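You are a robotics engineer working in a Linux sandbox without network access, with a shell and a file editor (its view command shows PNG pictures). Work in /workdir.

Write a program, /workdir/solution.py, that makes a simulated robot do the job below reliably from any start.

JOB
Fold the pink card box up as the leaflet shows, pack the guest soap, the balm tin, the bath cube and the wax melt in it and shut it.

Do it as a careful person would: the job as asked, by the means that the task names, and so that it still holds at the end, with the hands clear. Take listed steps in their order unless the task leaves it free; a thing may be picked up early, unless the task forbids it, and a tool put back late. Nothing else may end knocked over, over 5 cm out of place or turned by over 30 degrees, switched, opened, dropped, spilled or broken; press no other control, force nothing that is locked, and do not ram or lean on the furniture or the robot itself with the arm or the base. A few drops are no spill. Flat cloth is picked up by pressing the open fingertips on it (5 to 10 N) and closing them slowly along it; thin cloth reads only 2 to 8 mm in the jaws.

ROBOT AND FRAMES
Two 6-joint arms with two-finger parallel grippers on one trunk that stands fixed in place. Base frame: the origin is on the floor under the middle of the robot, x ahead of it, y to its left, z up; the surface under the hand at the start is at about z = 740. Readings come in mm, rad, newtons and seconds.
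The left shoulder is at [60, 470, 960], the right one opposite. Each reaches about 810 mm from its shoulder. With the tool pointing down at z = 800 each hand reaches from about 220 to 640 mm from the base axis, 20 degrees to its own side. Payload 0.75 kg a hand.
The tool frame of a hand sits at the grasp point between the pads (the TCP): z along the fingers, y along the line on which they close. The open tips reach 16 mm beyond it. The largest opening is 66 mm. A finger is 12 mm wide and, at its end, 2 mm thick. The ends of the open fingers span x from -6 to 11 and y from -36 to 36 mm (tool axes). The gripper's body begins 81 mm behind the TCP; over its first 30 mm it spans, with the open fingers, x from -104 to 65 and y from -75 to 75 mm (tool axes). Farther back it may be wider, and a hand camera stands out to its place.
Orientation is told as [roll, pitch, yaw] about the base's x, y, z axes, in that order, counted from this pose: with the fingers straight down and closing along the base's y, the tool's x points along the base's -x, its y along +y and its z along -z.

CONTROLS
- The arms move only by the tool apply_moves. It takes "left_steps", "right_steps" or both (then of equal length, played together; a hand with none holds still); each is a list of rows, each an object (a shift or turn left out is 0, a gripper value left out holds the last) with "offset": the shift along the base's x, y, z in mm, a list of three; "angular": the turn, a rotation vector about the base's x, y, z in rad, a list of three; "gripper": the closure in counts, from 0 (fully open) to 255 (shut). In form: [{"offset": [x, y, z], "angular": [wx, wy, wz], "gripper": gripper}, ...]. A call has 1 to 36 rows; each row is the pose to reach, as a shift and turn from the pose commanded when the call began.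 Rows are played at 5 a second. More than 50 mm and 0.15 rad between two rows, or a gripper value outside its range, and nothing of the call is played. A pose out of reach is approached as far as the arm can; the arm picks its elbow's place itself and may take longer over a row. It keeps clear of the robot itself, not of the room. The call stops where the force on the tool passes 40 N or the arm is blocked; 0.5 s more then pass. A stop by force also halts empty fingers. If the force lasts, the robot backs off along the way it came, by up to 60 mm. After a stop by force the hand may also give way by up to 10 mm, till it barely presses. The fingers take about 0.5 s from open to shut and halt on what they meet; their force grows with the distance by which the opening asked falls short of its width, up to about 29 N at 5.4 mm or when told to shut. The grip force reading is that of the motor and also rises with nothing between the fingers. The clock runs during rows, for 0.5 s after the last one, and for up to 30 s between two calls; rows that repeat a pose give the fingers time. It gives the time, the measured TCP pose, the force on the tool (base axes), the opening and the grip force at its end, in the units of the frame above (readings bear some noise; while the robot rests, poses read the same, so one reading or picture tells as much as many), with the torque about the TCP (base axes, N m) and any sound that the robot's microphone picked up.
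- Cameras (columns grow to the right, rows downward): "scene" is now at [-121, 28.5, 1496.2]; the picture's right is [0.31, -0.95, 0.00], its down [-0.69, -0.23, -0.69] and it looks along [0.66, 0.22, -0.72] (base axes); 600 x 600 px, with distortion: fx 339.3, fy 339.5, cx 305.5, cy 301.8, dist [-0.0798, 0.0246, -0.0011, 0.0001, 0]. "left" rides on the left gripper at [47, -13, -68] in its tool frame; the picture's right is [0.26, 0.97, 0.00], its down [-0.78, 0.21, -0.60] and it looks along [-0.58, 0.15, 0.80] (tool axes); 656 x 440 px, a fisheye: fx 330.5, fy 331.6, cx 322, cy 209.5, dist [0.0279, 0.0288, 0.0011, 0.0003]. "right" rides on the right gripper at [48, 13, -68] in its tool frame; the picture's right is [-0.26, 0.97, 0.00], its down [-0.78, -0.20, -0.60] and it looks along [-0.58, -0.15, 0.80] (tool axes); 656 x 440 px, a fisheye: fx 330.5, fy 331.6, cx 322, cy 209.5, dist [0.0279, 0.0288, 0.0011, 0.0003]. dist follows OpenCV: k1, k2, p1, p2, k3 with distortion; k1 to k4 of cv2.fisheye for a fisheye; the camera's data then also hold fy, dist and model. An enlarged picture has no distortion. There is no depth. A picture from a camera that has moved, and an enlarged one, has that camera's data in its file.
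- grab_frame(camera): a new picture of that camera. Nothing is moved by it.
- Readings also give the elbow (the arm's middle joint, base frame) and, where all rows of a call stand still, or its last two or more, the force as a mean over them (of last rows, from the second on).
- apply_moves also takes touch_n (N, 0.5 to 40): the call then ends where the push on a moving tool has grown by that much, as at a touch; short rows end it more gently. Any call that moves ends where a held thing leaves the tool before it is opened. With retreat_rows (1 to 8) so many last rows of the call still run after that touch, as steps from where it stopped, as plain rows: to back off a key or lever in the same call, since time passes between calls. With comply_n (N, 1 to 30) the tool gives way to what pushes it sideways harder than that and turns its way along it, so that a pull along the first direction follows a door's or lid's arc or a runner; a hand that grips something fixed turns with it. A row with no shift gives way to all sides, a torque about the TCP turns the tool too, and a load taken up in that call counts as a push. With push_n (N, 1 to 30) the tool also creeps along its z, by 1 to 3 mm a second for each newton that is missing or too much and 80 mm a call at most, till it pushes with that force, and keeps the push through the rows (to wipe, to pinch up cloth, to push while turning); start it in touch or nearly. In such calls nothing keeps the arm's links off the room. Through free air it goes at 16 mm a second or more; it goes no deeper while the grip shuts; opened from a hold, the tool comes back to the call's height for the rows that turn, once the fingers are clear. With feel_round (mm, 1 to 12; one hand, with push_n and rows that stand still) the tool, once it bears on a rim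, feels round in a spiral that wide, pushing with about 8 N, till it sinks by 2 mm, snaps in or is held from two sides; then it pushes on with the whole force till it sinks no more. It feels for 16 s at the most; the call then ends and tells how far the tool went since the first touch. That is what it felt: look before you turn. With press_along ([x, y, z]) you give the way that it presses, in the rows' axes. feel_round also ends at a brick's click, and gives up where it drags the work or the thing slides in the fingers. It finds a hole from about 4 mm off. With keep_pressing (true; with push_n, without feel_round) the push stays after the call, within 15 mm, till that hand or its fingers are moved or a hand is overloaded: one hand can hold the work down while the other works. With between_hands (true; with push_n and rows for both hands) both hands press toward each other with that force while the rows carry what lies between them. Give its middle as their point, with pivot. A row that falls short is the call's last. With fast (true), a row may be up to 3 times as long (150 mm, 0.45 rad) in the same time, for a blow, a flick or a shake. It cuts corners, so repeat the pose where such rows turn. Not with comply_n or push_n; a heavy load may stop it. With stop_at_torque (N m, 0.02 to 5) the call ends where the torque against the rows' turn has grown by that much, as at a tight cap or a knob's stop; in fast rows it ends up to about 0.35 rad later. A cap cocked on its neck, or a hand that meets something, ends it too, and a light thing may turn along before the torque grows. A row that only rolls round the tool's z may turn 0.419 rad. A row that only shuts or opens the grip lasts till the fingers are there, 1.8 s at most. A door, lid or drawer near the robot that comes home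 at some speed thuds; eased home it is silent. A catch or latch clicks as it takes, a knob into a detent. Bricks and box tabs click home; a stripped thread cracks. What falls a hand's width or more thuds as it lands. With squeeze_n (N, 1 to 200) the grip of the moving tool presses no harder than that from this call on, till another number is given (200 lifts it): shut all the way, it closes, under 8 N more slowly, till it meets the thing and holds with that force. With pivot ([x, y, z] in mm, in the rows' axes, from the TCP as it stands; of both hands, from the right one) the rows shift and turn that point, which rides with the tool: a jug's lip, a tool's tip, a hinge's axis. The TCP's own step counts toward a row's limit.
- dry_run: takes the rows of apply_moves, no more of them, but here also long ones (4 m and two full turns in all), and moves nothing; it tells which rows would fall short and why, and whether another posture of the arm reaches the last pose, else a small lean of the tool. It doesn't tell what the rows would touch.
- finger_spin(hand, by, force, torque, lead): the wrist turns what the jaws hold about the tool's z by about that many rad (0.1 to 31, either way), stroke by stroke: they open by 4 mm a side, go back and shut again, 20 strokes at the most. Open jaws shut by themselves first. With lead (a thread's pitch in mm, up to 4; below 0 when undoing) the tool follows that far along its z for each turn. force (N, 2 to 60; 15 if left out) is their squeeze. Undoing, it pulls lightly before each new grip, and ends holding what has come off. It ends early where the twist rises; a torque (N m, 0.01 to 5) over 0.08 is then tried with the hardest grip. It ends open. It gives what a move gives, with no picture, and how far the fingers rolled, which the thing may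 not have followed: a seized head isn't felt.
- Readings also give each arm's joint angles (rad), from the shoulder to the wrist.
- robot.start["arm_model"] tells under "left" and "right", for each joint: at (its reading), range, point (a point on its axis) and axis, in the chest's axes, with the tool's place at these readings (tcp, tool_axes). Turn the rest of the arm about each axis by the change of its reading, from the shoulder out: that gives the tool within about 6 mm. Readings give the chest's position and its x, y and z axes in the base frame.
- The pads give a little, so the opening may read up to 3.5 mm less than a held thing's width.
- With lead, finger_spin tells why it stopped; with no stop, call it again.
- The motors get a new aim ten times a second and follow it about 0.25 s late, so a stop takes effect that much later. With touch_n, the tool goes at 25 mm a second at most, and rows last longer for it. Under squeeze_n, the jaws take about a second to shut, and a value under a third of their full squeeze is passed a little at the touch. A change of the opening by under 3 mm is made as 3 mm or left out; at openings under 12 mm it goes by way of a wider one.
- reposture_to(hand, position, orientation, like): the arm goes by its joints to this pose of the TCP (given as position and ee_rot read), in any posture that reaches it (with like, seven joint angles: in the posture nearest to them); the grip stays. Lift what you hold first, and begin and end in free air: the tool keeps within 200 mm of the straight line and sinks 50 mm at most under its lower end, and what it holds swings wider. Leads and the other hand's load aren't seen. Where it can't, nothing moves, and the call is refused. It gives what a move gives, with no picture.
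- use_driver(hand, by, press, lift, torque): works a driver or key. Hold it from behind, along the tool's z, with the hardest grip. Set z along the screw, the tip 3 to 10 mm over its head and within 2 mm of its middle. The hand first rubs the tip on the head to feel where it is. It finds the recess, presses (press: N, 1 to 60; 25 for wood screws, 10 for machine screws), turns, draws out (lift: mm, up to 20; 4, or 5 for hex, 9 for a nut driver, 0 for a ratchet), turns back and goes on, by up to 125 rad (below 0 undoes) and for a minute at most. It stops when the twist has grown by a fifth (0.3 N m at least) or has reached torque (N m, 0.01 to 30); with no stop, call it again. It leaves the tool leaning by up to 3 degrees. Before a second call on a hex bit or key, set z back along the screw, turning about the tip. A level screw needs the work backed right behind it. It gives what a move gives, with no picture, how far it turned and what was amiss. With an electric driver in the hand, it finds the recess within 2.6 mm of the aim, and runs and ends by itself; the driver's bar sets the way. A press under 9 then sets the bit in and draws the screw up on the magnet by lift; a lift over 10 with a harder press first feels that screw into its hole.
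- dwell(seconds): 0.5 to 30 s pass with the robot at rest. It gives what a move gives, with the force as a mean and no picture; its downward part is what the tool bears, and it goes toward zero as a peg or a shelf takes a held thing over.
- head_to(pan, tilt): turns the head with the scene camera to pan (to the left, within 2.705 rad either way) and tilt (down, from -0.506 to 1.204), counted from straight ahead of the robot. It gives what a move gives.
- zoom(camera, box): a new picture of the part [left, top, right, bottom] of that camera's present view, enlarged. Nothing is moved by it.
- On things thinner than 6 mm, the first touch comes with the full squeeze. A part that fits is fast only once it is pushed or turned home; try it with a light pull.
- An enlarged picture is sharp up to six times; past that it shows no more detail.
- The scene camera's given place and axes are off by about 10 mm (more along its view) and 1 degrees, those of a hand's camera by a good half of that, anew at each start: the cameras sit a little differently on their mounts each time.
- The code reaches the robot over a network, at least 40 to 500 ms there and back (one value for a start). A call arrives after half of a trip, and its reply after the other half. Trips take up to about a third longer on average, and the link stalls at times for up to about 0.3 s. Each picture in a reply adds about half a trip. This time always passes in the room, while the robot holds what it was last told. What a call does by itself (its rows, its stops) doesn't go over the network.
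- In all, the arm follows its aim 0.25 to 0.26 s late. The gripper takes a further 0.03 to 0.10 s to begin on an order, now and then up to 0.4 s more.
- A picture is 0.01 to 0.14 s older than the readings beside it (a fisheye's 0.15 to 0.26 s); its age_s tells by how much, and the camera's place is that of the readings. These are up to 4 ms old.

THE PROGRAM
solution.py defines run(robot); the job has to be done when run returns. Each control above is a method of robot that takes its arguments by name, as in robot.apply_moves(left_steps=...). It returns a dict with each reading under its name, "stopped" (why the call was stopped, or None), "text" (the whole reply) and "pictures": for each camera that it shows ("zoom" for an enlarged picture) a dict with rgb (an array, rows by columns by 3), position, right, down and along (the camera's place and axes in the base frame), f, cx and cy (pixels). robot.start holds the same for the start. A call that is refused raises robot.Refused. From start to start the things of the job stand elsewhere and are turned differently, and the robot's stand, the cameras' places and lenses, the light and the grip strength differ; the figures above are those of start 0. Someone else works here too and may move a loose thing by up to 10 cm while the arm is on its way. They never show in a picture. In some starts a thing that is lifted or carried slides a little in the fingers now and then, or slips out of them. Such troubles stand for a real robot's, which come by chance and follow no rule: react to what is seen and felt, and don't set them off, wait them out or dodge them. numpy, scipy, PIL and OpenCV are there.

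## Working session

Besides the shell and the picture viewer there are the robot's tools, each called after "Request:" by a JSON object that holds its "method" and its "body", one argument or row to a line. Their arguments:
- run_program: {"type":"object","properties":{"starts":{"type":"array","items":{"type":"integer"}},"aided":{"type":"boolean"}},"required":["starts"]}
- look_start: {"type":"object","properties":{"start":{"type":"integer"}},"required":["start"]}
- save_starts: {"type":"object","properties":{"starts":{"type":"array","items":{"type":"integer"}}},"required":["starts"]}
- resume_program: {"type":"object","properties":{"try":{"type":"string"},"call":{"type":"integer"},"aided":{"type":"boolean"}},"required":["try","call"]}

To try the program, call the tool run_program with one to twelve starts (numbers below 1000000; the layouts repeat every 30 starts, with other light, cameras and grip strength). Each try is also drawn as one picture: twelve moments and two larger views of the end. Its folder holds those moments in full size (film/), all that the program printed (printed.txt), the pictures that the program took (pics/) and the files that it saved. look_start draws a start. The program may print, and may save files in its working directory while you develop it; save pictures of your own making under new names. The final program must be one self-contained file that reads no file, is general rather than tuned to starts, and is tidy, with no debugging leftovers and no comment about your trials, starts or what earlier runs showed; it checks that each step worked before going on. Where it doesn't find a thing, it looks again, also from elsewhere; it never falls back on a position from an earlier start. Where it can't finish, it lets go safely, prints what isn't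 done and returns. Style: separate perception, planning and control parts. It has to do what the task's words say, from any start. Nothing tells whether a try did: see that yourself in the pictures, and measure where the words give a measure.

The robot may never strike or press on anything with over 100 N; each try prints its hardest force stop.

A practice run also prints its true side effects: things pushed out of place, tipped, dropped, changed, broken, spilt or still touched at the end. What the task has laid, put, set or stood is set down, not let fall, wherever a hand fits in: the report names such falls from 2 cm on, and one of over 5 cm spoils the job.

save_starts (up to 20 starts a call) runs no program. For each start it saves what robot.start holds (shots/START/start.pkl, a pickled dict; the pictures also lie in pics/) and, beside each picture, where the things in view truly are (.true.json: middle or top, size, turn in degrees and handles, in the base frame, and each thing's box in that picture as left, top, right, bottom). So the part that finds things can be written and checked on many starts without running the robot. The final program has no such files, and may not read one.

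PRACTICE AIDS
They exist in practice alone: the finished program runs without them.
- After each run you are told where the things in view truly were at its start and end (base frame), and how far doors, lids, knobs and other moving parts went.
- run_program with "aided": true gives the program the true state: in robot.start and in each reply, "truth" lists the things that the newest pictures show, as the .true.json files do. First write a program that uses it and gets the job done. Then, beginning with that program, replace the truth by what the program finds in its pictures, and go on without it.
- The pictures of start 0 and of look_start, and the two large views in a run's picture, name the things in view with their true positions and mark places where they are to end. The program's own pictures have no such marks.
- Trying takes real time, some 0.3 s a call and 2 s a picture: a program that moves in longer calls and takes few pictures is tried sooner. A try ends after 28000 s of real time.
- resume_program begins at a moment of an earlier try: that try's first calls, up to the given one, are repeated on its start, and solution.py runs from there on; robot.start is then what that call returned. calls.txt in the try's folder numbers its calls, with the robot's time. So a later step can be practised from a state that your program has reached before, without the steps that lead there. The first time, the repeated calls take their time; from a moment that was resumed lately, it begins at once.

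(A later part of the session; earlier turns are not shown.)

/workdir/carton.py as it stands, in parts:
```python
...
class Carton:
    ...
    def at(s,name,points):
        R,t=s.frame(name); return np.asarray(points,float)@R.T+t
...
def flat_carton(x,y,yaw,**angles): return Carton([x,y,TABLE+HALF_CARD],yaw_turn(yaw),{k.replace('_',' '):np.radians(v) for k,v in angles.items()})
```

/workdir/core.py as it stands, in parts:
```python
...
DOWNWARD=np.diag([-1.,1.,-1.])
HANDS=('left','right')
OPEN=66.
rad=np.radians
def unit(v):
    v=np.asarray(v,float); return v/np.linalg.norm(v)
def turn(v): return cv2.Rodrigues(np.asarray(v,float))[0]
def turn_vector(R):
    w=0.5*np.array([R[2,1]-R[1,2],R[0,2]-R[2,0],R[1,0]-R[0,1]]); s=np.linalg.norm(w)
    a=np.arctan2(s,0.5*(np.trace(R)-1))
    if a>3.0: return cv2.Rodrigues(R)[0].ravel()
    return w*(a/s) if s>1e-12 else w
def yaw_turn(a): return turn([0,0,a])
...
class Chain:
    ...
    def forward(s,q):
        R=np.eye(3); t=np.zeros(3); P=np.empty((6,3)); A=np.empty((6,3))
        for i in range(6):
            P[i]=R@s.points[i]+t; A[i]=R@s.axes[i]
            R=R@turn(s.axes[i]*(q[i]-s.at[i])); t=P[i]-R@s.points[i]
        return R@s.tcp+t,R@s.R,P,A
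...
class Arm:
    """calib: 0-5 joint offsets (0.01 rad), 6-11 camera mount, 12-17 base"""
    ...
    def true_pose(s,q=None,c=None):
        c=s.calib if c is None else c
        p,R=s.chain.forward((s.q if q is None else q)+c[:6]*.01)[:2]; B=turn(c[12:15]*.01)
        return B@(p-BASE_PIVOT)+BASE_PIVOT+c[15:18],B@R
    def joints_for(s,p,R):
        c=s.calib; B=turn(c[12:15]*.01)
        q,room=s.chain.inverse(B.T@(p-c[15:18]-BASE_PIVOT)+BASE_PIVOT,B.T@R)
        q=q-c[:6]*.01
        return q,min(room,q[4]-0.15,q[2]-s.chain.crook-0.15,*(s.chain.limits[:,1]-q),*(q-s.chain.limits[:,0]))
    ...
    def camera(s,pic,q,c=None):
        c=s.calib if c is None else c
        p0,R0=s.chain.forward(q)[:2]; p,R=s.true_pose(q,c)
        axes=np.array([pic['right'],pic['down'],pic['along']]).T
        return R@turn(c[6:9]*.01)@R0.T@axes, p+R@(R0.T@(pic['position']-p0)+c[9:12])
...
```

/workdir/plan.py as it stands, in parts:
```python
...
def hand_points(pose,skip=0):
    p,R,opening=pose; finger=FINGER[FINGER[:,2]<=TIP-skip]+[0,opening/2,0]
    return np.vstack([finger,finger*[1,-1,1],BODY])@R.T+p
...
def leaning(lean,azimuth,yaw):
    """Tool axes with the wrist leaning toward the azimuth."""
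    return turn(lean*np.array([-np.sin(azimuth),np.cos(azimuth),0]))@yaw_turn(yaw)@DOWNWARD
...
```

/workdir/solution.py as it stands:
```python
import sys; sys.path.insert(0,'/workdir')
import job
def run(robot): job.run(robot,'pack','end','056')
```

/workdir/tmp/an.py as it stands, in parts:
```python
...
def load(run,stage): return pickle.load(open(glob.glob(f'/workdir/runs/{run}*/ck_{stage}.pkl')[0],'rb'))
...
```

```bash
cd /workdir; cat vision.py dev.py fake.py sel.sh l.sh mont.py; cat tmp/v1.py; cat calib3.py; cat tmp/an.py
```

```text
from carton import *
from scipy.optimize import least_squares
from scipy.ndimage import map_coordinates,gaussian_filter1d
def blurred(image,sigma): return cv2.GaussianBlur(image.astype(np.float32),(0,0),sigma)
def sample(image,pixels,outside=0):
    """Image values at (column, row) places."""
    flat=np.nan_to_num(pixels).reshape(-1,2)
    return map_coordinates(image,flat.T[::-1],order=1,cval=outside).reshape(pixels.shape[:-1])
class View:
    """A picture, the place of its camera, and what its colours tell."""
    def __init__(s,picture,pose=None):
        s.picture=picture
        s.axes,s.position=pose or (np.array([picture[k] for k in ('right','down','along')]).T,np.array(picture['position']))
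        s.rgb=blurred(picture['rgb'],0.8); red,green,blue=cv2.split(s.rgb); s.white=np.percentile(red,90)
        s.pink=(red+blue-2*green)/(red+green+blue+30)
        dark=(red<0.28*s.white)|((red<0.5*s.white)&(red-blue<0.1*s.white))
        dark=cv2.morphologyEx(dark.astype(np.uint8),cv2.MORPH_OPEN,np.ones((5,5)))
        s.clear=1-cv2.dilate(dark,np.ones((7,7))).astype(np.float32)
        s.card=np.where(blue>red,-1,np.clip((s.pink-0.035)/0.03,-1,1))*s.clear
    def project(s,points,pose=None):
        axes,position=pose or (s.axes,s.position); picture=s.picture; k=picture.get('dist')
        x,y,z=np.moveaxis((np.asarray(points,float)-position)@axes,-1,0)
        if picture.get('model')=='fisheye':
            radius=np.hypot(x,y)+1e-9; angle=np.arctan2(radius,z)
            scale=angle*np.polyval([*k[::-1],1],angle**2)/radius
        else:
            scale=1/np.maximum(z,1)
            if k is not None: scale=scale*np.polyval([k[1],k[0],1],np.minimum((x*x+y*y)*scale**2,3))
        return np.stack([picture['f']*x*scale+picture['cx'],picture.get('fy',picture['f'])*y*scale+picture['cy']],-1)
    def from_above(s,image,xs,ys,z=TABLE):
        """The image as it falls on a level plane, with x down the rows and y along the columns."""
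        return sample(image,s.project(np.stack(np.meshgrid(xs,ys,[z],indexing='ij'),-1)[:,:,0])).astype(np.float32)
HALF_OUTLINE=[[(0,188.3),(35,188.3),(37,191.2),(69,191.2),(71,188.3),(92,188.3),(94,132.5),(97.5,132.5),(97.5,82)],
 [(99.5,80),(99.5,138),(136.5,138),(146,118.5),(146,78.2),(147.7,78.2),(147.7,-78.2),(146,-78.2),(146,-116),(136,-136),(99.5,-136),(99.5,-80)],
 [(96.5,-82),(96.5,-132.6),(92,-132.6)],
 [(93,-139),(102,-141.5),(112,-149),(123,-163),(135.5,-186),(135.5,-262),(92,-278),(92,-285.7),(87,-285.7),(76.5,-327.6),(0,-327.6)],
 [(35,73),(72,73),(72,77.3),(35,77.3),(35,73)]]
def along_lines(corners,gap):
    """Points on a polyline, each with the line's direction."""
    points,ways=[],[]
    for a,b in zip(np.array(corners,float),np.array(corners[1:],float)):
        length=np.linalg.norm(b-a); count=int(length/gap)
        points+=[[*(a+(b-a)*(i+0.5)/count),0] for i in range(count)]; ways+=[[*(b-a)/length,0]]*count
    return np.reshape(points,(-1,3)),np.reshape(ways,(-1,3))
def blank_outline(blank):
    """Points on the rim of the flat blank's upper face, and the outward direction at each."""
    points,ways=(np.vstack(part) for part in zip(*[along_lines(line,4.3) for line in HALF_OUTLINE]))
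    points,outward=(np.vstack([v,v*[-1,1,1]]) for v in (points,np.cross(UP,ways)))
    return blank.at('base',points+HALF_CARD*UP),outward@blank.axes.T
def find_blank(view,centre,reach,yaws,cell=4.):
    """The flat blank that best matches the pink of the view, and how well it does (up to 1)."""
    half=int(350/cell); span=np.arange(-half-int(reach/cell),half+int(reach/cell)+1)*cell
    xs,ys=centre[0]+span,centre[1]+span
    pink=np.clip(view.pink,-0.1,0.1); table=np.percentile(view.from_above(pink-(view.clear-1),xs,ys)[half:-half,half:-half],10)
    image=view.from_above(blurred(np.clip((view.pink-min(max(table,-0.08),-0.03)-0.065)/0.04,-1,1)*view.clear,0.7),xs,ys,TABLE+2*HALF_CARD)
    best=(-np.inf,None)
    for yaw in yaws:
        shape=np.zeros((2*half+1,)*2,np.uint8)
        for *_,outline in PANELS.values():
            cv2.fillPoly(shape,[np.int32(((np.array(outline)@yaw_turn(yaw)[:2,:2].T)[:,::-1]/cell+half)*16)],1,shift=4)
        template=2*shape.astype(np.float32)-cv2.dilate(shape,np.ones((7,7)))
        _,score,_,(column,row)=cv2.minMaxLoc(cv2.matchTemplate(image,template,cv2.TM_CCORR))
        if score/np.abs(template).sum()>best[0]: best=(score/np.abs(template).sum(),flat_carton(xs[row+half],ys[column+half],yaw))
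    return best[::-1]
def find_edges(view,pose,points,outward,reach):
    """Where the pink ends near each projected point: pixels, their normals, and which were found."""
    pixels=view.project(points,pose); along=view.project(points+0.5*np.cross(outward,UP),pose)-pixels
    along/=np.linalg.norm(along,axis=1)[:,None]; normals=along[:,::-1]*[-1,1]
    normals*=np.sign(((view.project(points+0.5*outward,pose)-pixels)*normals).sum(1))[:,None]
    offsets=np.arange(-reach-2,reach+2.01,0.5); line=pixels[:,None]+normals[:,None]*offsets[:,None]
    colour=view.rgb@np.float32([1,-2,1])
    drop=-gaussian_filter1d(sum(sample(colour,line+k*along[:,None]) for k in (-1.5,0,1.5))/3,1.5,axis=1,order=1)*2
    peak=(drop*np.exp(-0.5*(offsets/reach)**2))[:,5:-5].argmax(1)+5
    before,top,after=(drop[np.arange(len(points)),peak+k] for k in (-1,0,1))
    found=pixels+normals*(offsets[peak]+0.5*np.clip(0.5*(before-after)/(before-2*top+after-1e-6),-1,1))[:,None]
    usable=np.min([sample(view.clear,found+k*normals) for k in (-3,0,3)],0)>0.9
    return found,normals,usable&(top>4)
def fit_camera(view,blank,pose,reaches):
    """The camera's pose that lays the blank's rim on the picture, its weight matrix, and the points that agree."""
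    points,outward=blank_outline(blank)
    for reach in reaches:
        found,normals,ok=find_edges(view,pose,points,outward,reach)
        moved=lambda x:(turn(x[:3]/100)@pose[0],pose[1]+x[3:])
        misses=lambda x:np.r_[((view.project(points[ok],moved(x))-found[ok])*normals[ok]).sum(1),x*0.01*reach]
        fit=least_squares(misses,np.zeros(6),loss='cauchy',f_scale=max(0.4,reach/6),max_nfev=15); pose=moved(fit.x)
    spread=np.linalg.inv(fit.jac.T@fit.jac)+np.diag([0.01]*3+[0.1]*3)
    return pose,np.linalg.cholesky(np.linalg.inv(spread)).T,int((np.abs(fit.fun[:-6])<1).sum()),int(ok.sum())
def sight_blank(view,blank):
    """As fit_camera, from a first guess that may be some degrees off."""
    seen,_=find_blank(view,blank.centre,60,blank.yaw()+rad(np.arange(-9,10,1.5)))
    spin=blank.axes@seen.axes.T
    return fit_camera(view,blank,(spin@view.axes,blank.centre+spin@(view.position-seen.centre)),(20,12,7,4,3,3))
# dev only: call counting, checkpoints, truth-based eyes
import pickle,os,glob
from plan import *
from cam import project
NAMES={'right side':'near side','left side':'far side','right front ear':'near front ear','left front ear':'far front ear','right back ear':'near back ear','left back ear':'far back ear','right lid wing':'near wing','left lid wing':'far wing','lid flap':'flap'}
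PIVOT={'near wing':(-92.1,-209.3),'far wing':(92.1,-209.3)}
class Counted:
    def __init__(s,robot,n=0): s.robot=robot; s.n=n; s.start=robot.start; s.Refused=robot.Refused
    def __getattr__(s,k):
        f=getattr(s.robot,k)
        def g(**kw): s.n+=1; return f(**kw)
        return g
def from_truth(truth,old):
    ang=dict(old.angles); P=[];Q=[]
    T={NAMES.get(t['name'][14:],t['name'][14:]):t for t in truth if t['name'].startswith('pink card box')}
    for k,t in T.items():
        if 'now' in t: ang[k]=rad(t['now'])
    c=Carton([0,0,0],np.eye(3),ang)
    for k,t in T.items():
        if k=='': P.append([0,0,0]); Q.append(t['centre'])
        elif 'pivot' in t and (PANELS[k][0]=='base' or PANELS[k][0] in T): P.append(c.at(PANELS[k][0],[*PIVOT.get(k,PANELS[k][1]),0])); Q.append(t['pivot'])
    if len(P)<4: return old.changed(angles=ang)
    P=np.array(P,float);Q=np.array(Q,float); U,_,V=np.linalg.svd((Q-Q.mean(0)).T@(P-P.mean(0))); R=U@np.diag([1,1,np.linalg.det(U@V)])@V
    t=Q.mean(0)-R@P.mean(0)
    if t[2]<741.9 and R[2,2]>.9999: t[2]=741.4; R=yaw_turn(Carton(t,R).yaw())
    return Carton(t,R,ang)
def show(c,old=None):
    return f"({c.centre[0]:.0f},{c.centre[1]:.0f},{c.centre[2]-741.4:.0f}) th{np.degrees(c.yaw()):.1f} tilt({np.degrees(c.axes[2,0]):.0f},{np.degrees(c.axes[2,1]):.0f}) "+' '.join(f"{''.join(w[0] for w in k.split()) if ' ' in k else k}={np.degrees(v):.0f}" for k,v in c.angles.items() if (abs(v)>.015 if old is None else abs(v-old.angles[k])>.012))
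class TruthEyes:
    def __init__(s,robot): s.scene={k:v for k,v in robot.start['pictures']['scene'].items() if k!='rgb'}
    def look(s,robot,old):
        u,v=project(s.scene,old.at('base',[0,-60,20])); r=robot.zoom(camera='scene',box=[int(u-125),int(v-125),int(u+125),int(v+125)])
        if 'truth' not in r: return old
        s.truth=r['truth']; c=from_truth(r['truth'],old); log('   ',robot.n,show(c,getattr(s,'last',None))); s.last=c; return c
# offline dry run of solution.py with a perfectly tracking arm (checks reach and typos)
import sys,pickle,os,runpy,copy; sys.path.insert(0,'/workdir')
from core import *
from scipy.spatial.transform import Rotation as Rot
class Fake:
    class Refused(Exception): pass
    def __init__(s,n,box=None):
        s.start=pickle.load(open(f'/workdir/shots/{n}/start.pkl','rb')); s.r=dict(s.start); s.r['text']=''; s.r['stopped']=None
        s.a={h:Arm(h,s.start) for h in HANDS}; s.cmd={h:s.a[h].sent for h in HANDS}; s.box=box
    def apply_moves(s,**k):
        for h in HANDS:
            if h+'_steps' not in k: continue
            p0,R0=s.cmd[h]; a=s.a[h]
            for row in k[h+'_steps']:
                p,R=p0+row['offset'],turn(row['angular'])@R0; a.q=a.chain.inverse(p,R)[0]
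            s.cmd[h]=(p,R); a.q=a.q+SAG*a.chain.gravity(a.q); q=np.zeros(7); q[JOINTS]=a.q; p,R=a.chain.forward(a.q)[:2]
            s.r[h+'_joint angles']=q; s.r[h+'_position']=p; s.r[h+'_ee_rot']=Rot.from_matrix(R@DOWNWARD.T).as_euler('xyz')
        return dict(s.r)
    def zoom(s,**k):
        r=dict(s.r); r['pictures']=dict(r['pictures'],zoom=r['pictures']['scene'])
        if s.box: r['truth']=[{'name':'pink card box','centre':[s.box[0],s.box[1],741],'yaw':s.box[2]-180,'tilt':0}]
        return r
    grab_frame=zoom
    def dwell(s,**k): return dict(s.r)
if __name__=='__main__':
    os.chdir('/workdir/tmp'); import job
    a=[x if x!='-' else None for x in sys.argv[1:]]+[None]*3; f=Fake(0); o=job.pickle.load
    if a[0]:
        src=job.glob.glob(f'/workdir/runs/{a[0]}*/ck_{a[1]}.pkl')[0]; j=o(open(src,'rb')); f.cmd={h:j.arms[h].sent for h in HANDS}
        for h in HANDS: f.apply_moves(**{h+'_steps':[{'offset':np.zeros(3),'angular':np.zeros(3)}]})
    try: job.run(f,a[1],a[2],a[0])
    finally: os.system("grep -E '!!|plan|==' log.txt; echo fake done")
# sel.sh [SRC FIRST [LAST]] : write solution.py, dry-run it
cd /workdir
python3 - "$@" <<'P'
import sys
a=[x if x!='-' else None for x in sys.argv[1:]]+[None]*3
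open('solution.py','w').write(f"import sys; sys.path.insert(0,'/workdir')\nimport job\ndef run(robot): job.run(robot,{a[1]!r},{a[2]!r},{a[0]!r})\n")
P
python3 fake.py "$@"
d=$(ls -d /workdir/runs/* | sort -t/ -k4 -n | tail -1); echo $d
cat $d/log.txt | tr '\n' '~' | sed 's/~    lag/ lag/g; s/\(w [0-9.]*\)~    \([0-9]\)/\1 \2/g' | tr '~' '\n' | sed 's/ tilt(-*0,-*0)//; s/  */ /g; s/\[ /[/g; s/ \]/]/g'
import sys,glob,os
from PIL import Image, ImageDraw
# mont.py RUN [cols] [size] [from] [to] [filter]
run=sys.argv[1]
d=sorted(glob.glob(f'/workdir/runs/{run}*'))[-1] if run!='last' else sorted(glob.glob('/workdir/runs/*'),key=lambda p:(int(os.path.basename(p).split('_')[0]),p))[-1]
cols=int(sys.argv[2]) if len(sys.argv)>2 else 4; S=int(sys.argv[3]) if len(sys.argv)>3 else 400
fs=[f for f in sorted(glob.glob(d+'/pics/*.png'),key=lambda f:int(os.path.basename(f).split('_')[0])) if not os.path.basename(f).startswith('000')]
if len(sys.argv)>6: fs=[f for f in fs if any(k in os.path.basename(f) for k in sys.argv[6].split(','))]
if len(sys.argv)>5: fs=fs[int(sys.argv[4]):int(sys.argv[5]) or None]
W=Image.new('RGB',(cols*S,((len(fs)+cols-1)//cols)*S))
for i,f in enumerate(fs):
    im=Image.open(f).convert('RGB'); im.thumbnail((S,S),Image.LANCZOS) if max(im.size)>S else None
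    ImageDraw.Draw(im).text((3,3),os.path.basename(f)[:-4],fill=(255,255,0))
    W.paste(im,((i%cols)*S,(i//cols)*S))
W.save('/workdir/tmp/a.png'); print(d,len(fs))
import sys; sys.path.insert(0,'/workdir')
import pickle,json,time
from vision import *
np.set_printoptions(suppress=True,precision=1,linewidth=200)
for n in range(0,30):
    s=pickle.load(open(f'/workdir/shots/{n}/start.pkl','rb')); T={t['name']:t for t in (lambda d:d if isinstance(d,list) else d.get('things',d))(json.load(open(f'/workdir/shots/{n}/pics/000_scene.true.json')))}
    b=T['pink card box']; t0=time.time(); v=View(s['pictures']['scene']); c,sc=find_blank(v,(420,-60),240,rad(np.arange(-180,180,3)))
    out=f"{n} {c.centre[:2]-b['centre'][:2]} {np.degrees(wrap(c.yaw()-rad(b['yaw']+180))):.0f} {sc:.2f} t{time.time()-t0:.1f}"
    for h in HANDS:
        v=View(s['pictures'][h]); pose,W,good,tot=sight_blank(v,c); out+=f" | {good}/{tot} {np.degrees(turn_vector(pose[0]@v.axes.T))}"
    print(out)
import pickle,sys,numpy as np
from scipy.optimize import least_squares
from core import *
np.set_printoptions(suppress=True,linewidth=170,precision=2)
SIG=np.array([1,1,1,2.5,2.5,3, 1,1,1,4,4,4, .4,.4,.4,3,3,3])
for run in sys.argv[1:]:
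  start,out,P,N=pickle.load(open(f'tmp/fit_{run}.pkl','rb')); res={}
  for h in HANDS:
    a=Arm(h,start); O=[o for o in out if o['h']==h]
    for o in O:
        a.update(o['r']); o['q']=a.q.copy(); o['W']=np.linalg.cholesky(np.linalg.inv(np.linalg.inv(o['H'])+np.diag([.01]*3+[.1]*3))).T
    def err(x,o):
        R,t=a.camera(o['pic'],o['q'],x); return np.r_[turn_vector(R@o['R'].T)*100,t-o['t']]
    def fit(O): return least_squares(lambda x:np.concatenate([x/SIG]+[o['W']@err(x,o) for o in O]),np.zeros(18),loss='soft_l1').x
    x=fit(O); res[h]=x; print(h,x,np.sqrt(np.mean([err(x,o)**2 for o in O],0)))
    for n in(4,6,8,12):
        y=fit(O[:n]); print('  ',n,np.sqrt(np.mean([(a.true_pose(o['q'],x)[0]-a.true_pose(o['q'],y)[0])**2 for o in O],0)),(x-y)[5])
  pickle.dump(res,open(f'tmp/cal_{run.split("start")[1]}.pkl','wb'))
import sys; sys.path.insert(0,'/workdir')
import pickle,job
from job import *
def load(run,stage): return pickle.load(open(glob.glob(f'/workdir/runs/{run}*/ck_{stage}.pkl')[0],'rb'))
def table(arm,poses):
    for pose in poses:
        q,room=arm.joints_for(*pose[:2]); P=hand_points(pose,skip=20)
        print(np.round(np.degrees(q)).astype(int),'room %.2f plate %.0f table %.0f'%(room,np.maximum(P[:,0]-PLATE_X,P[:,2]-PLATE_Z).min(),P[-len(BODY):,2].min()-TABLE),np.round(pose[0]).astype(int),np.round(pose[1][:,2],1))
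```

View /workdir/start0/pics/000_scene.png

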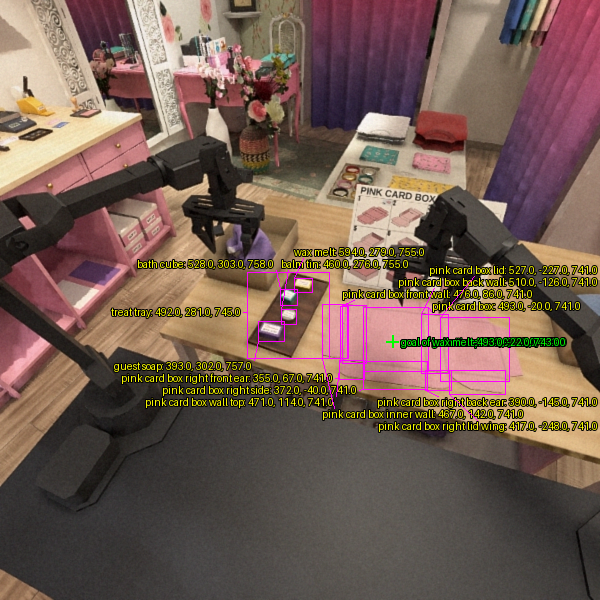

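```bash
cd /workdir; ls runs | tail -12; ls runs/060_start0 runs/060_start0/pics | head -70; cat calib.py | sed -n 1,59p | cut -c1-220; cat ex1.py | cut -c1-250; cat shots/0/pics/000_scene.true.json | head -c 2500
```

```text
049_start0
050_start0
051_start0
052_start0
053_start0
054_start0
055_start0
056_start0
057_start0
058_start0
059_start0
060_start0
runs/060_start0:
calls.txt
ck_end.pkl
ck_pack.pkl
ck_shut.pkl
film
film.png
log.txt
pics
printed.txt
solution.py

runs/060_start0/pics:
337_zoom.json
337_zoom.png
339_zoom.json
339_zoom.png
342_zoom.json
342_zoom.png
347_zoom.json
347_zoom.png
350_zoom.json
350_zoom.png
353_zoom.json
353_zoom.png
355_zoom.json
355_zoom.png
357_zoom.json
357_zoom.png
359_zoom.json
359_zoom.png
361_zoom.json
361_zoom.png
363_zoom.json
363_zoom.png
365_zoom.json
365_zoom.png
367_zoom.json
367_zoom.png
369_zoom.json
369_zoom.png
371_zoom.json
371_zoom.png
375_zoom.json
375_zoom.png
import pickle,sys,numpy as np,cv2
from scipy.optimize import least_squares
from scipy.ndimage import map_coordinates, gaussian_filter1d
from lib import *; from cam import *
np.set_printoptions(suppress=True,linewidth=170,precision=2)
half=[(0,188.3),(35,188.3),(37,191.2),(69,191.2),(71,188.3),(92,188.3),(94,132.5),(97.5,132.5),(97.5,82),None,(99.5,80),(99.5,138),(136.5,138),(146,118.5),(146,78.2),(147.7,78.2),(147.7,-78.2),(146,-78.2),(146,-116),(136
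half[-5:]=[(35,73),(72,73),(72,77.3),(35,77.3),(35,73)]
def samples(step=4):
    P=[];N=[];I=[]
    for i,(a,b) in enumerate(zip(half[:-1],half[1:])):
        if a is None or b is None: continue
        a=np.array(a,float);b=np.array(b,float);L=np.linalg.norm(b-a)
        if L<4.2: continue
        t=(b-a)/L;n=np.array([-t[1],t[0]])
        k=max(1,int((L-3)/step))
        for s in (np.linspace(2,L-2,k) if k>1 else [L/2]):
            for sg in(1,-1): P.append([*((a+t*s)*[sg,1]),0]);N.append([*(n*[sg,1]),0]);I.append(i)
    return np.array(P),np.array(N),np.array(I)
P0,N0,I0=samples()
def prep(pic):
    im=pic['rgb'].astype(np.float32)
    pic['L']=cv2.GaussianBlur(im[...,0]+im[...,2]-2*im[...,1],(0,0),0.8)
    dark=(cv2.GaussianBlur(im.max(2),(0,0),1)<70).astype(np.uint8)
    dark=cv2.morphologyEx(dark,cv2.MORPH_OPEN,np.ones((9,9),np.uint8))
    pic['bad']=cv2.dilate(dark,np.ones((9,9),np.uint8))
def measure(pic,P,N,R,t,rng):
    uv=project(pic,P,R,t); T=np.cross(N,[0,0,1.]); tt=project(pic,P+T*.5,R,t)-uv; tt/=np.linalg.norm(tt,axis=1)[:,None]
    n=np.c_[-tt[:,1],tt[:,0]]; n*=np.sign(((project(pic,P+N*.5,R,t)-uv)*n).sum(1))[:,None]
    s=np.arange(-rng-2,rng+2.01,.5); H,W=pic['L'].shape
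    pts=uv[:,None]+n[:,None]*s[None,:,None]
    prof=sum(map_coordinates(pic['L'],[pts[...,1]+k*tt[:,1:],pts[...,0]+k*tt[:,:1]],order=1,mode='nearest') for k in(-1.5,0,1.5))/3
    g=-gaussian_filter1d(prof,1.5,axis=1,order=1)*2
    g[:,:4]=g[:,-4:]=-1
    w=g*np.exp(-.5*(s/rng)**2); k=np.clip(w.argmax(1),5,len(s)-6); r=np.arange(len(P))
    a,b,c=g[r,k-1],g[r,k],g[r,k+1]; d=s[k]+.5*np.clip(.5*(a-c)/(a-2*b+c-1e-6),-1,1)
    e=uv+n*d[:,None]; ok=(e[:,0]>3)&(e[:,0]<W-4)&(e[:,1]>3)&(e[:,1]<H-4)&(b>5)&(((P-t)@R)[:,2]>10)
    ei=np.clip(e,0,[W-1,H-1]).astype(int); ok&=pic['bad'][ei[:,1],ei[:,0]]==0
    return e,n,ok
def fit(pic,P,N,R,t,ranges=(40,25,14,8,4,3,3)):
    for rng in ranges:
        e,n,ok=measure(pic,P,N,R,t,rng)
        def f(x): return np.r_[((project(pic,P[ok],rv(x[:3]/100)@R,t+x[3:])-e[ok])*n[ok]).sum(1),x*0.02*rng]
        s=least_squares(f,np.zeros(6),loss='cauchy',f_scale=max(.4,rng/6),max_nfev=15); R=rv(s.x[:3]/100)@R; t=t+s.x[3:]
    r=np.full(len(P),np.nan); r[ok]=s.fun[:-6]
    return R,t,r,e,n,s.jac.T@s.jac
if __name__=='__main__':
  for run in sys.argv[1:]:
    start,data=pickle.load(open(f'runs/{run}/data.pkl','rb'))
    tr=[t for t in start['truth'] if t['name']=='pink card box'][0]
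    C=np.array(tr['centre'][:2]+[742.8]); Q=Rz(np.radians(tr['yaw']+180)); P=P0@Q.T+C; N=N0@Q.T
    out=[]
    for h,r in data:
        pic=r['pictures'][h]; prep(pic); Rc=np.array([pic['right'],pic['down'],pic['along']]).T
        R,t,res,e,n,Hs=fit(pic,P,N,Rc,pic['position'])
        good=(np.abs(res)<1).sum(); tot=np.isfinite(res).sum()
        if len(out)%5==0: print(h,good,tot,np.degrees(logm(R@Rc.T)),t-pic['position'],np.sqrt(np.diag(np.linalg.inv(Hs))))
        out.append(dict(h=h,r=r,pic=pic,R=R,t=t,res=res,e=e,n=n,H=Hs,good=good,tot=tot))
    print([(o['good']*100//o['tot']).item() for o in out])
    pickle.dump((start,out,P,N),open(f'tmp/fit_{run}.pkl','wb'))
from job import *
import job
def trial(s):
    c=s.carton
    s.hold('left',s.plan.press('left',[c.at('base',[x,-60,HALF_CARD]) for x in (0,-30)]),20)
    for tilt,force,n,down in [(10,7,7,2),(10,11,7,2),(10,11,3,2),(10,11,3,5),(3,11,3,4),(20,11,3,4),(30,11,3,4),(20,14,3,4),(10,14,3,4),(20,8,3,4)]*2:
        c=s.carton; inward=c.axes[:,1]; R=tool(c.axes@[0,np.sin(rad(tilt)),-np.cos(rad(tilt))],inward)
        def edge(t):
            bent=c.changed(angles={'back wall':rad(15)*np.tanh(t/rad(16)),'lid':t})
            return fingertip_at(bent.at('flap',[0,-327.6,-HALF_CARD])+2*np.sin(rad(tilt))*UP,R,OPEN,-1)
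        path=[edge(t) for t in rad(12)*np.linspace(0,1,n+1)**1.3]; out=-9*inward
        s.travel(right=shifted(path[0],20*UP+out))
        s.motion.move(right=[shifted(path[0],out)],step=8,force={'right':-down*UP})
        s.motion.move(right=[path[0]],step=4,force={'right':force*inward-down*UP}); z0=s.tip('right',-1)[2]-TABLE
        s.motion.move(right=path[1:],step=48,force={'right':force*inward})
        d=from_truth(s.robot.zoom(camera='scene',box=[300,250,550,500])['truth'],c); R1,t1=d.frame('flap')
        log('T',tilt,force,n,down,'z0 %.1f'%z0,show(d),'tip in flap',R1.T@(s.tip('right',-1)-t1)-[0,-327.6,0])
        s.motion.move(right=[shifted(path[-1],-30*inward)]); s.carton=from_truth(s.robot.zoom(camera='scene',box=[300,250,550,500])['truth'],c)
        if s.carton.angles['lid']>rad(1): log('rest',show(s.carton)); break
job.Job.stages=lambda s:[('lid',lambda:trial(s))]
{"time_s": 0.0, "things": [{"name": "pink card box", "centre": [493.0, -20.0, 741.0], "size": [193.0, 163.0, 3.0], "yaw": -171.0, "tilt": 0, "foot_top_z": [740.0, 743.0], "box": [363, 307, 428, 371]}, {"name": "guest soap", "centre": [393.0, 302.0, 757.0], "size": [60.0, 40.0, 22.0], "yaw": -89.0, "tilt": 0, "foot_top_z": [746.0, 768.0], "box": [258, 321, 284, 341]}, {"name": "pink card box inside", "top": [493.0, -22.0, 743.0], "size": [166.0, 126.0], "yaw": -171.0}, {"name": "balm tin", "centre": [460.0, 276.0, 755.0], "size": [42.0, 42.0, 19.0], "yaw": -93.0, "tilt": 0, "foot_top_z": [746.0, 765.0], "box": [281, 309, 296, 324]}, {"name": "bath cube", "centre": [528.0, 303.0, 758.0], "size": [38.0, 38.0, 24.0], "yaw": -100.0, "tilt": 0, "foot_top_z": [746.0, 770.0], "box": [280, 289, 297, 305]}, {"name": "wax melt", "centre": [594.0, 279.0, 755.0], "size": [50.0, 36.0, 18.0], "yaw": -87.0, "tilt":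 0, "foot_top_z": [746.0, 764.0], "box": [294, 278, 312, 292]}, {"name": "pink card box right side", "centre": [372.0, -40.0, 741.0], "moves": "turns", "axis": [-0.16, 0.99, 0.0], "pivot": [398.0, -36.0, 741.0], "now": 0.0, "shut_open": [90.0, 0.0], "box": [363, 361, 427, 389]}, {"name": "pink card box right front ear", "centre": [355.0, 67.0, 741.0], "handles": [[356.0, 90.0, 741.0]], "moves": "turns", "axis": [0.99, 0.16, 0.0], "pivot": [359.0, 37.0, 741.0], "now": -0.0, "shut_open": [90.0, 0.0], "box": [339, 360, 364, 379]}, {"name": "pink card box right back ear", "centre": [390.0, -145.0, 741.0], "handles": [[397.0, -166.0, 741.0]], "moves": "turns", "axis": [-0.99, -0.16, 0.0], "pivot": [384.0, -117.0, 741.0], "now": 0.0, "shut_open": [90.0, 0.0], "box": [425, 370, 451, 390]}, {"name": "pink card box front wall", "centre": [476.0, 86.0, 741.0], "moves": "turns", "axis": [0.99, 0.16, 0.0], "pivot": [480.0, 60.0, 741.0], "now": -0.0, "shut_open": [90.0, 0.0], "box": [342, 305, 366, 363]}, {"name": "pink card box back wall", "centre": [510.0, -126.0, 741.0], "moves": "turns", "axis": [-0.99, -0.16, 0.0], "pivot": [506.0, -101.0, 741.0], "now": -0.0, "shut_open": [90.0, 0.0], "box": [421, 314, 448, 373]}, {"name": "pink card box wall top", "centre": [471.0, 114.0, 741.0], "moves": "turns", "axis": [0.99, 0.16, 0.0], "pivot": [472.0, 111.0, 741.0], "now": -0.0, "shut_open": [90.0, 0.0], "box": [340, 306, 348, 358]}, {"name": "treat tray", "centre": [492.0, 281.0, 745.0], "size": [130.0, 300.0, 11.0], "yaw": -93.0, "tilt": 0, "foot_top_z": [740.0, 751.0], "box":
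```

```bash
cd /workdir; cat runs/060_start0/pics/337_zoom.json; echo; python3 -c "
from PIL import Image; print(Image.open('runs/060_start0/pics/337_zoom.png').size)"; cat start0/pics/000_scene.json; echo; cat runs/008_start0/solution.py | cut -c1-260; python3 - <<'P'
import json,pickle
for n in range(30):
    T={t['name']:t for t in json.load(open(f'/workdir/shots/{n}/pics/000_scene.true.json'))['things']}
    s=pickle.load(open(f'/workdir/shots/{n}/start.pkl','rb'))
    b=T['pink card box']; t=T['treat tray']
    print(n,b['centre'],b['yaw']+180 if b['yaw']<0 else b['yaw']-180,t['centre'][:2],t['yaw'],[round(x) for x in s['left_position']],[round(x) for x in s['right_position']],[k for k in T if not k.startswith('pink') and k not in('guest soap','balm tin','bath cube','wax melt','treat tray')])
P
```

```text
{"position": [-121.4, 28.6, 1496.1], "right": [0.3149, -0.9491, 0.0001], "down": [-0.6867, -0.2279, -0.6903], "along": [0.6552, 0.2173, -0.7235], "f": 775.1, "cx": 64.4, "cy": 129.2, "age_s": 0.105}
(600, 600)
{"position": [-121.0, 28.5, 1496.2], "right": [0.3149, -0.9491, 0.0], "down": [-0.6868, -0.2279, -0.6902], "along": [0.655, 0.2173, -0.7237], "f": 339.3, "cx": 305.5, "cy": 301.8, "fy": 339.5, "dist": [-0.0798, 0.0246, -0.0011, 0.0001, 0], "model": "radial", "age_s": 0.091}
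import sys,pickle; sys.path.insert(0,'/workdir')
from lib import *
from cam import project
def run(robot):
    b=Bot(robot); sc=robot.start['pictures']['scene']
    t=[t for t in robot.start['truth'] if t['name']=='pink card box'][0]
    C=np.array(t['centre'][:2]+[743.]); Q=Rz(np.radians(t['yaw']+180))
    W=lambda x,y,z=0: C+Q@[x,y,z]
    rng=np.random.default_rng(1); data=[]
    home={'left':(np.array([300,380,1030.]),R0),'right':(np.array([300,-380,1030.]),R0)}
    b.move(left=[home['left']],right=[home['right']],step=45)
    u,v=project(sc,W(0,-60)); data.append(('zoom',robot.zoom(camera='scene',box=[int(u-120),int(v-120),int(u+120),int(v+120)])))
    for h,sg in(('left',1),('right',-1)):
        ch=Chain(robot.start['arm_model'][h]); n=0
        while n<24:
            yaw=rng.uniform(-1.7,1.7); tilt=rng.uniform(0,0.8); az=rng.uniform(0,6.28)
            R=rv(tilt*np.array([np.cos(az),np.sin(az),0]))@Rz(yaw)@R0
            p=W(rng.uniform(-170,110),rng.uniform(-220,150),rng.uniform(70,170))
            look=R@[-0.3,0,0.95]
            hit=Q.T@(p+look*(743-p[2])/look[2]-C)
            if look[2]>-0.6 or abs(hit[0])>130 or not -260<hit[1]<150: continue
            if (p-R[:,2]*110-R[:,0]*110)[0]>590 or (p-R[:,2]*200)[0]>580: continue
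            q=joints(b.last,h); ok=True; p0,Q0=b.cmd[h]; d=logm(R@Q0.T)
            for k in np.linspace(0.1,1,10):
                q,e=ch.ik(p0+(p-p0)*k,rv(d*k)@Q0,q); ok&=e<0.5 and q[4]>0.35
                if not ok: break
            if not ok or q[2]<0.25: continue
            b.move(**{h:[(p,R,0)]},step=40,turn=0.14,hold=3); n+=1
            r=dict(b.last); r['pictures']=robot.grab_frame(camera=h)['pictures']; r['cmd']=b.cmd[h]; data.append((h,r))
        b.move(**{h:[home[h]]},step=45)
    pickle.dump((robot.start,data),open('data.pkl','wb'))
0 [493.0, -20.0, 741.0] 9.0 [492.0, 281.0] -93.0 [349, 350, 1059] [349, -38, 1030] []
1 [468.0, -6.0, 741.0] -8.0 [427.0, 323.0] -93.0 [409, 416, 1055] [286, 4, 943] []
2 [438.0, -58.0, 741.0] -11.0 [538.0, 280.0] 85.0 [360, 339, 978] [287, -19, 1065] ['purple t-shirt']
3 [418.0, -46.0, 741.0] -6.0 [443.0, 266.0] -84.0 [452, 372, 993] [287, -6, 1049] ['purple t-shirt', 'returns basket']
4 [402.0, -102.0, 741.0] 3.0 [430.0, 226.0] -95.0 [440, 286, 984] [280, -70, 1034] ['purple t-shirt', 'returns basket']
5 [441.0, -62.0, 741.0] 22.0 [490.0, 267.0] -80.0 [378, 249, 1049] [287, -21, 1068] []Traceback (most recent call last):
  File "<stdin>", line 5, in <module>
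KeyError: 'treat tray'
```

```bash
cd /workdir; cat > tmp/v2.py <<'P'
import sys; sys.path.insert(0,'/workdir')
import pickle,json
from vision import *
from PIL import Image
ims=[]
for n in [1,3,6,8,11,14]:
    s=pickle.load(open(f'/workdir/shots/{n}/start.pkl','rb')); ims.append(s['pictures']['scene']['rgb'][100:500])
Image.fromarray(np.vstack([np.hstack(ims[:3]),np.hstack(ims[3:])])).save('/workdir/tmp/a.png')
P
python3 tmp/v2.py
```

```text
(no output)
```

View /workdir/tmp/a.png

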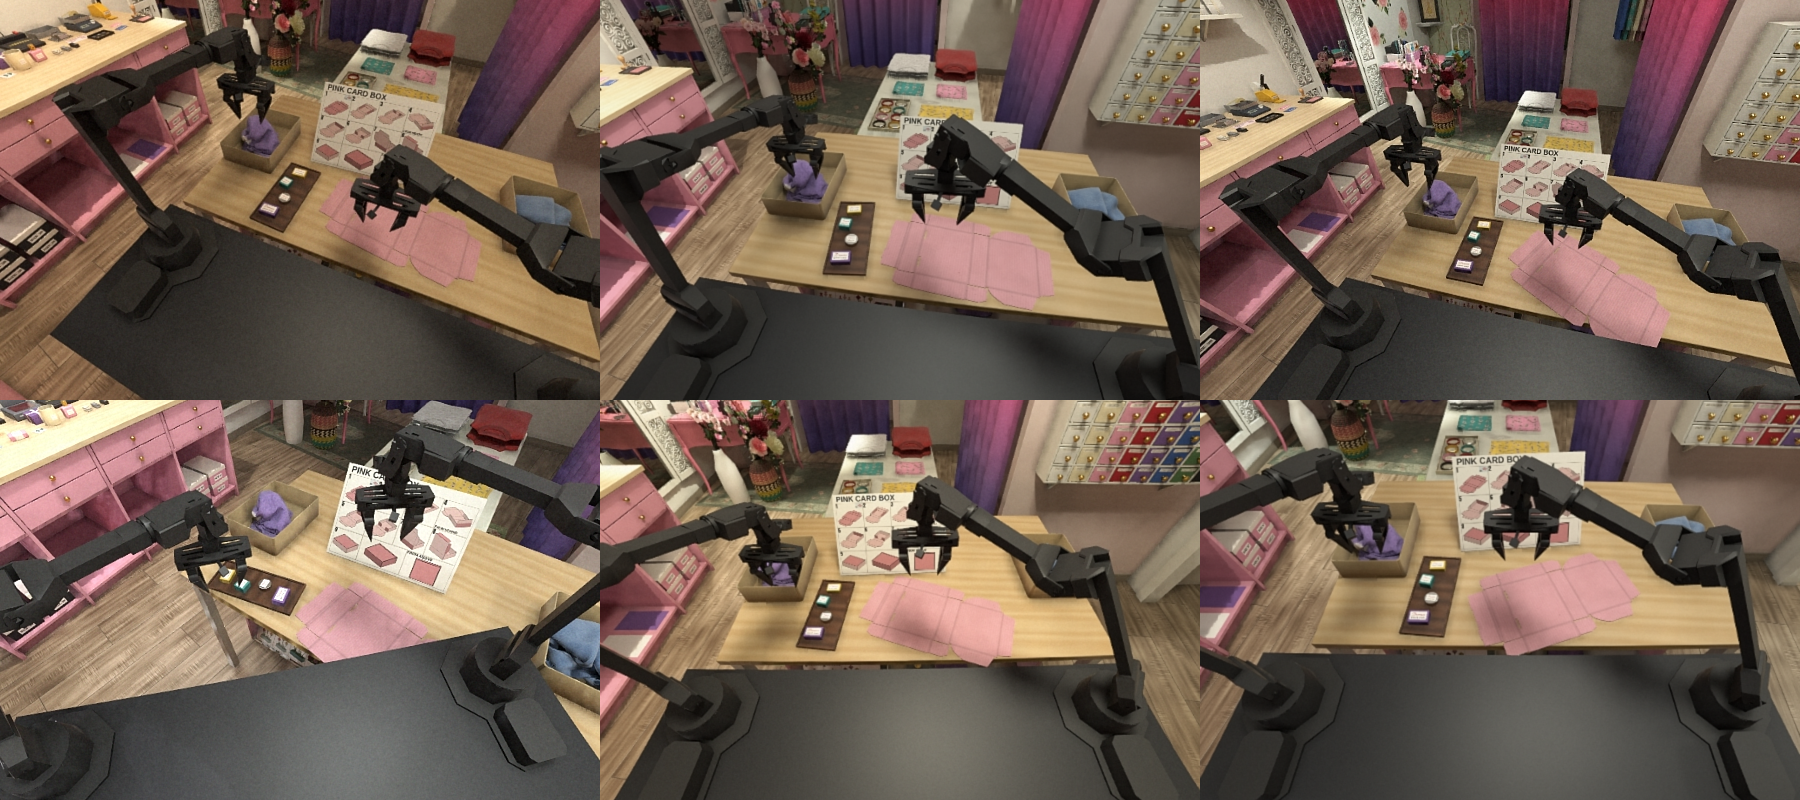

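```bash
cd /workdir; cp job.py old/job_060.py; cp plan.py old/plan_060.py; cp core.py old/core_060.py
cat >> plan.py <<'P'
def viewing(target,yaw,dip,bank,distance=235):
    """The hand's camera looks at the target."""
    R=yaw_turn(yaw)@turn([bank,dip,0])@DOWNWARD
    return target-R@(np.array([47,0,-68])+distance*unit([-0.45,0,0.89])),R,OPEN
P
cat > tmp/d1.py <<'P'
import sys; sys.path.insert(0,'/workdir')
import pickle,json,os
os.chdir('/workdir/tmp')
from plan import *
np.set_printoptions(suppress=True,precision=2,linewidth=200)
SIG=np.array([1,1,1,2.5,2.5,3, 1,1,1,4,4,4, .4,.4,.4,3,3,3])
st=pickle.load(open('/workdir/shots/0/start.pkl','rb')); rng=np.random.default_rng(0)
blank=flat_carton(450,-50,0)
def camJ(a,q):
    p0,R0=a.chain.forward(q)[:2]; ax=R0@np.array([[.26,.97,0],[-.78,.21,-.6],[-.58,.15,.8]]).T; U,_,V=np.linalg.svd(ax); ax=U@V
    pic=dict(right=ax[:,0],down=ax[:,1],along=ax[:,2],position=p0+R0@[47,-13,-68]); R,t=a.camera(pic,q,np.zeros(18)); J=[]
    for i in range(18):
        R1,t1=a.camera(pic,q,np.eye(18)[i]*.01); J.append(np.r_[turn_vector(R1@R.T)*100/.15,(t1-t)/.6]/.01)
    return np.array(J).T
def tipJ(a,q):
    f=lambda c:(lambda p,R:p+16*R[:,2])(*a.true_pose(q,c)); return np.array([(f(np.eye(18)[i]*.01)-f(np.zeros(18)))/.01 for i in range(18)]).T
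for h in HANDS:
    a=Arm(h,st); W=[]
    while len(W)<80:
        q,room=a.joints_for(np.array([rng.uniform(250,520),rng.uniform(-130,300) if h=='left' else rng.uniform(-350,0),rng.uniform(760,850)]),leaning(rng.uniform(0,1.),rng.uniform(-3.14,3.14),rng.uniform(-3.14,3.14)))
        if room>0.1: W.append(tipJ(a,q))
    W=np.vstack(W); sg=1 if h=='left' else -1; Y=-60+sg*75; C=[]
    for yaw in (-150,-120,-90,-60,-30,0,30,60,90):
      for dip in (-10,10,30):
        for bank in (-30,0,30):
          for X,dy in ((-60,60),(-60,-60),(40,60),(40,-60)):
            pose=viewing(blank.at('base',[X,Y+dy,0]),sg*rad(yaw),rad(dip),sg*rad(bank)); q,room=a.joints_for(*pose[:2]); P=hand_points(pose)
            if room>.2 and P[:,0].max()<590 and P[:,2].min()>810 and P[:,0].min()>150: C.append(((yaw,dip,bank,X,sg*dy),camJ(a,q),q))
    H=np.diag(1/SIG**2); rms=lambda H:np.sqrt(np.trace(W@np.linalg.solve(H,W.T))/80); S=[]
    for k in range(8):
        c=min(C,key=lambda c:rms(H+c[1].T@c[1])); H=H+c[1].T@c[1]; S.append(c); print(h,len(C),c[0],np.round(np.degrees(c[2])),round(rms(H),2))
P
python3 tmp/d1.py
```

```text
left 90 (-150, -10, 0, -60, 60) [  42.   55.   38.    9.   90. -108.] 5.82
left 90 (-120, 30, 30, 40, 60) [ 64.  40.  75. -47.  64. -35.] 3.12
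left 90 (30, 30, -30, -60, 60) [ 35.  25. 103.  55.  50.  29.] 1.22
left 90 (-30, -10, 30, -60, 60) [ 75.  49.  58. -28.  88.  49.] 0.97
left 90 (-150, -10, 30, -60, 60) [  35.   26.  102.   39.   35. -144.] 0.86
left 90 (30, -10, -30, -60, 60) [ 68.  21. 111. -35.  24. 127.] 0.77
left 90 (0, 30, -30, -60, 60) [32. 42. 72. 42. 81. 19.] 0.71
left 90 (-90, 30, 30, -60, 60) [ 74.  57.  43. -37. 101. -16.] 0.66
right 162 (90, -10, 0, 40, 60) [ 39.  46.  56.  -8.  85. 130.] 5.79
right 162 (-150, 30, 30, -60, -60) [ 60.   8. 132. -76.  29. -24.] 3.13
right 162 (-60, -10, -30, -60, 60) [  6.  25. 102.  26.  74. -67.] 1.06
right 162 (-60, 30, 30, -60, -60) [ 66.  57.  44. -28. 112.   3.] 0.84
right 162 (60, 30, -30, 40, 60) [  7.  14. 122.  62.  45.  21.] 0.75
right 162 (60, -10, 30, -60, 60) [ 44.  59.  40.  -2. 113. 104.] 0.67
right 162 (-60, -10, -30, -60, 60) [  6.  25. 102.  26.  74. -67.] 0.62
right 162 (-150, 30, 30, -60, -60) [ 60.   8. 132. -76.  29. -24.] 0.58
```

```bash
cd /workdir; cat >> tmp/d1.py <<'P'
    for wts in ([1,1,1,1,1,1],[2,2,1,1,1,.7]):
      Q=np.array([c[2] for c in C])*wts; S=[int(np.argmax(np.linalg.norm(Q-Q.mean(0),axis=1)))]
      for k in range(7):
        S.append(int(np.argmax(np.min([np.linalg.norm(Q-Q[i],axis=1) for i in S],0))))
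        print('  spread',len(S),round(rms(np.diag(1/SIG**2)+sum(C[i][1].T@C[i][1] for i in S)),2),end='')
      print()
P
python3 tmp/d1.py | grep spread
```

```text
  spread 2 3.23  spread 3 1.19  spread 4 0.99  spread 5 0.86  spread 6 0.76  spread 7 0.7  spread 8 0.69
  spread 2 3.23  spread 3 1.58  spread 4 1.05  spread 5 0.89  spread 6 0.78  spread 7 0.74  spread 8 0.72
  spread 2 3.35  spread 3 1.68  spread 4 1.04  spread 5 0.83  spread 6 0.78  spread 7 0.7  spread 8 0.67
  spread 2 3.35  spread 3 1.68  spread 4 0.96  spread 5 0.83  spread 6 0.76  spread 7 0.73  spread 8 0.64
```

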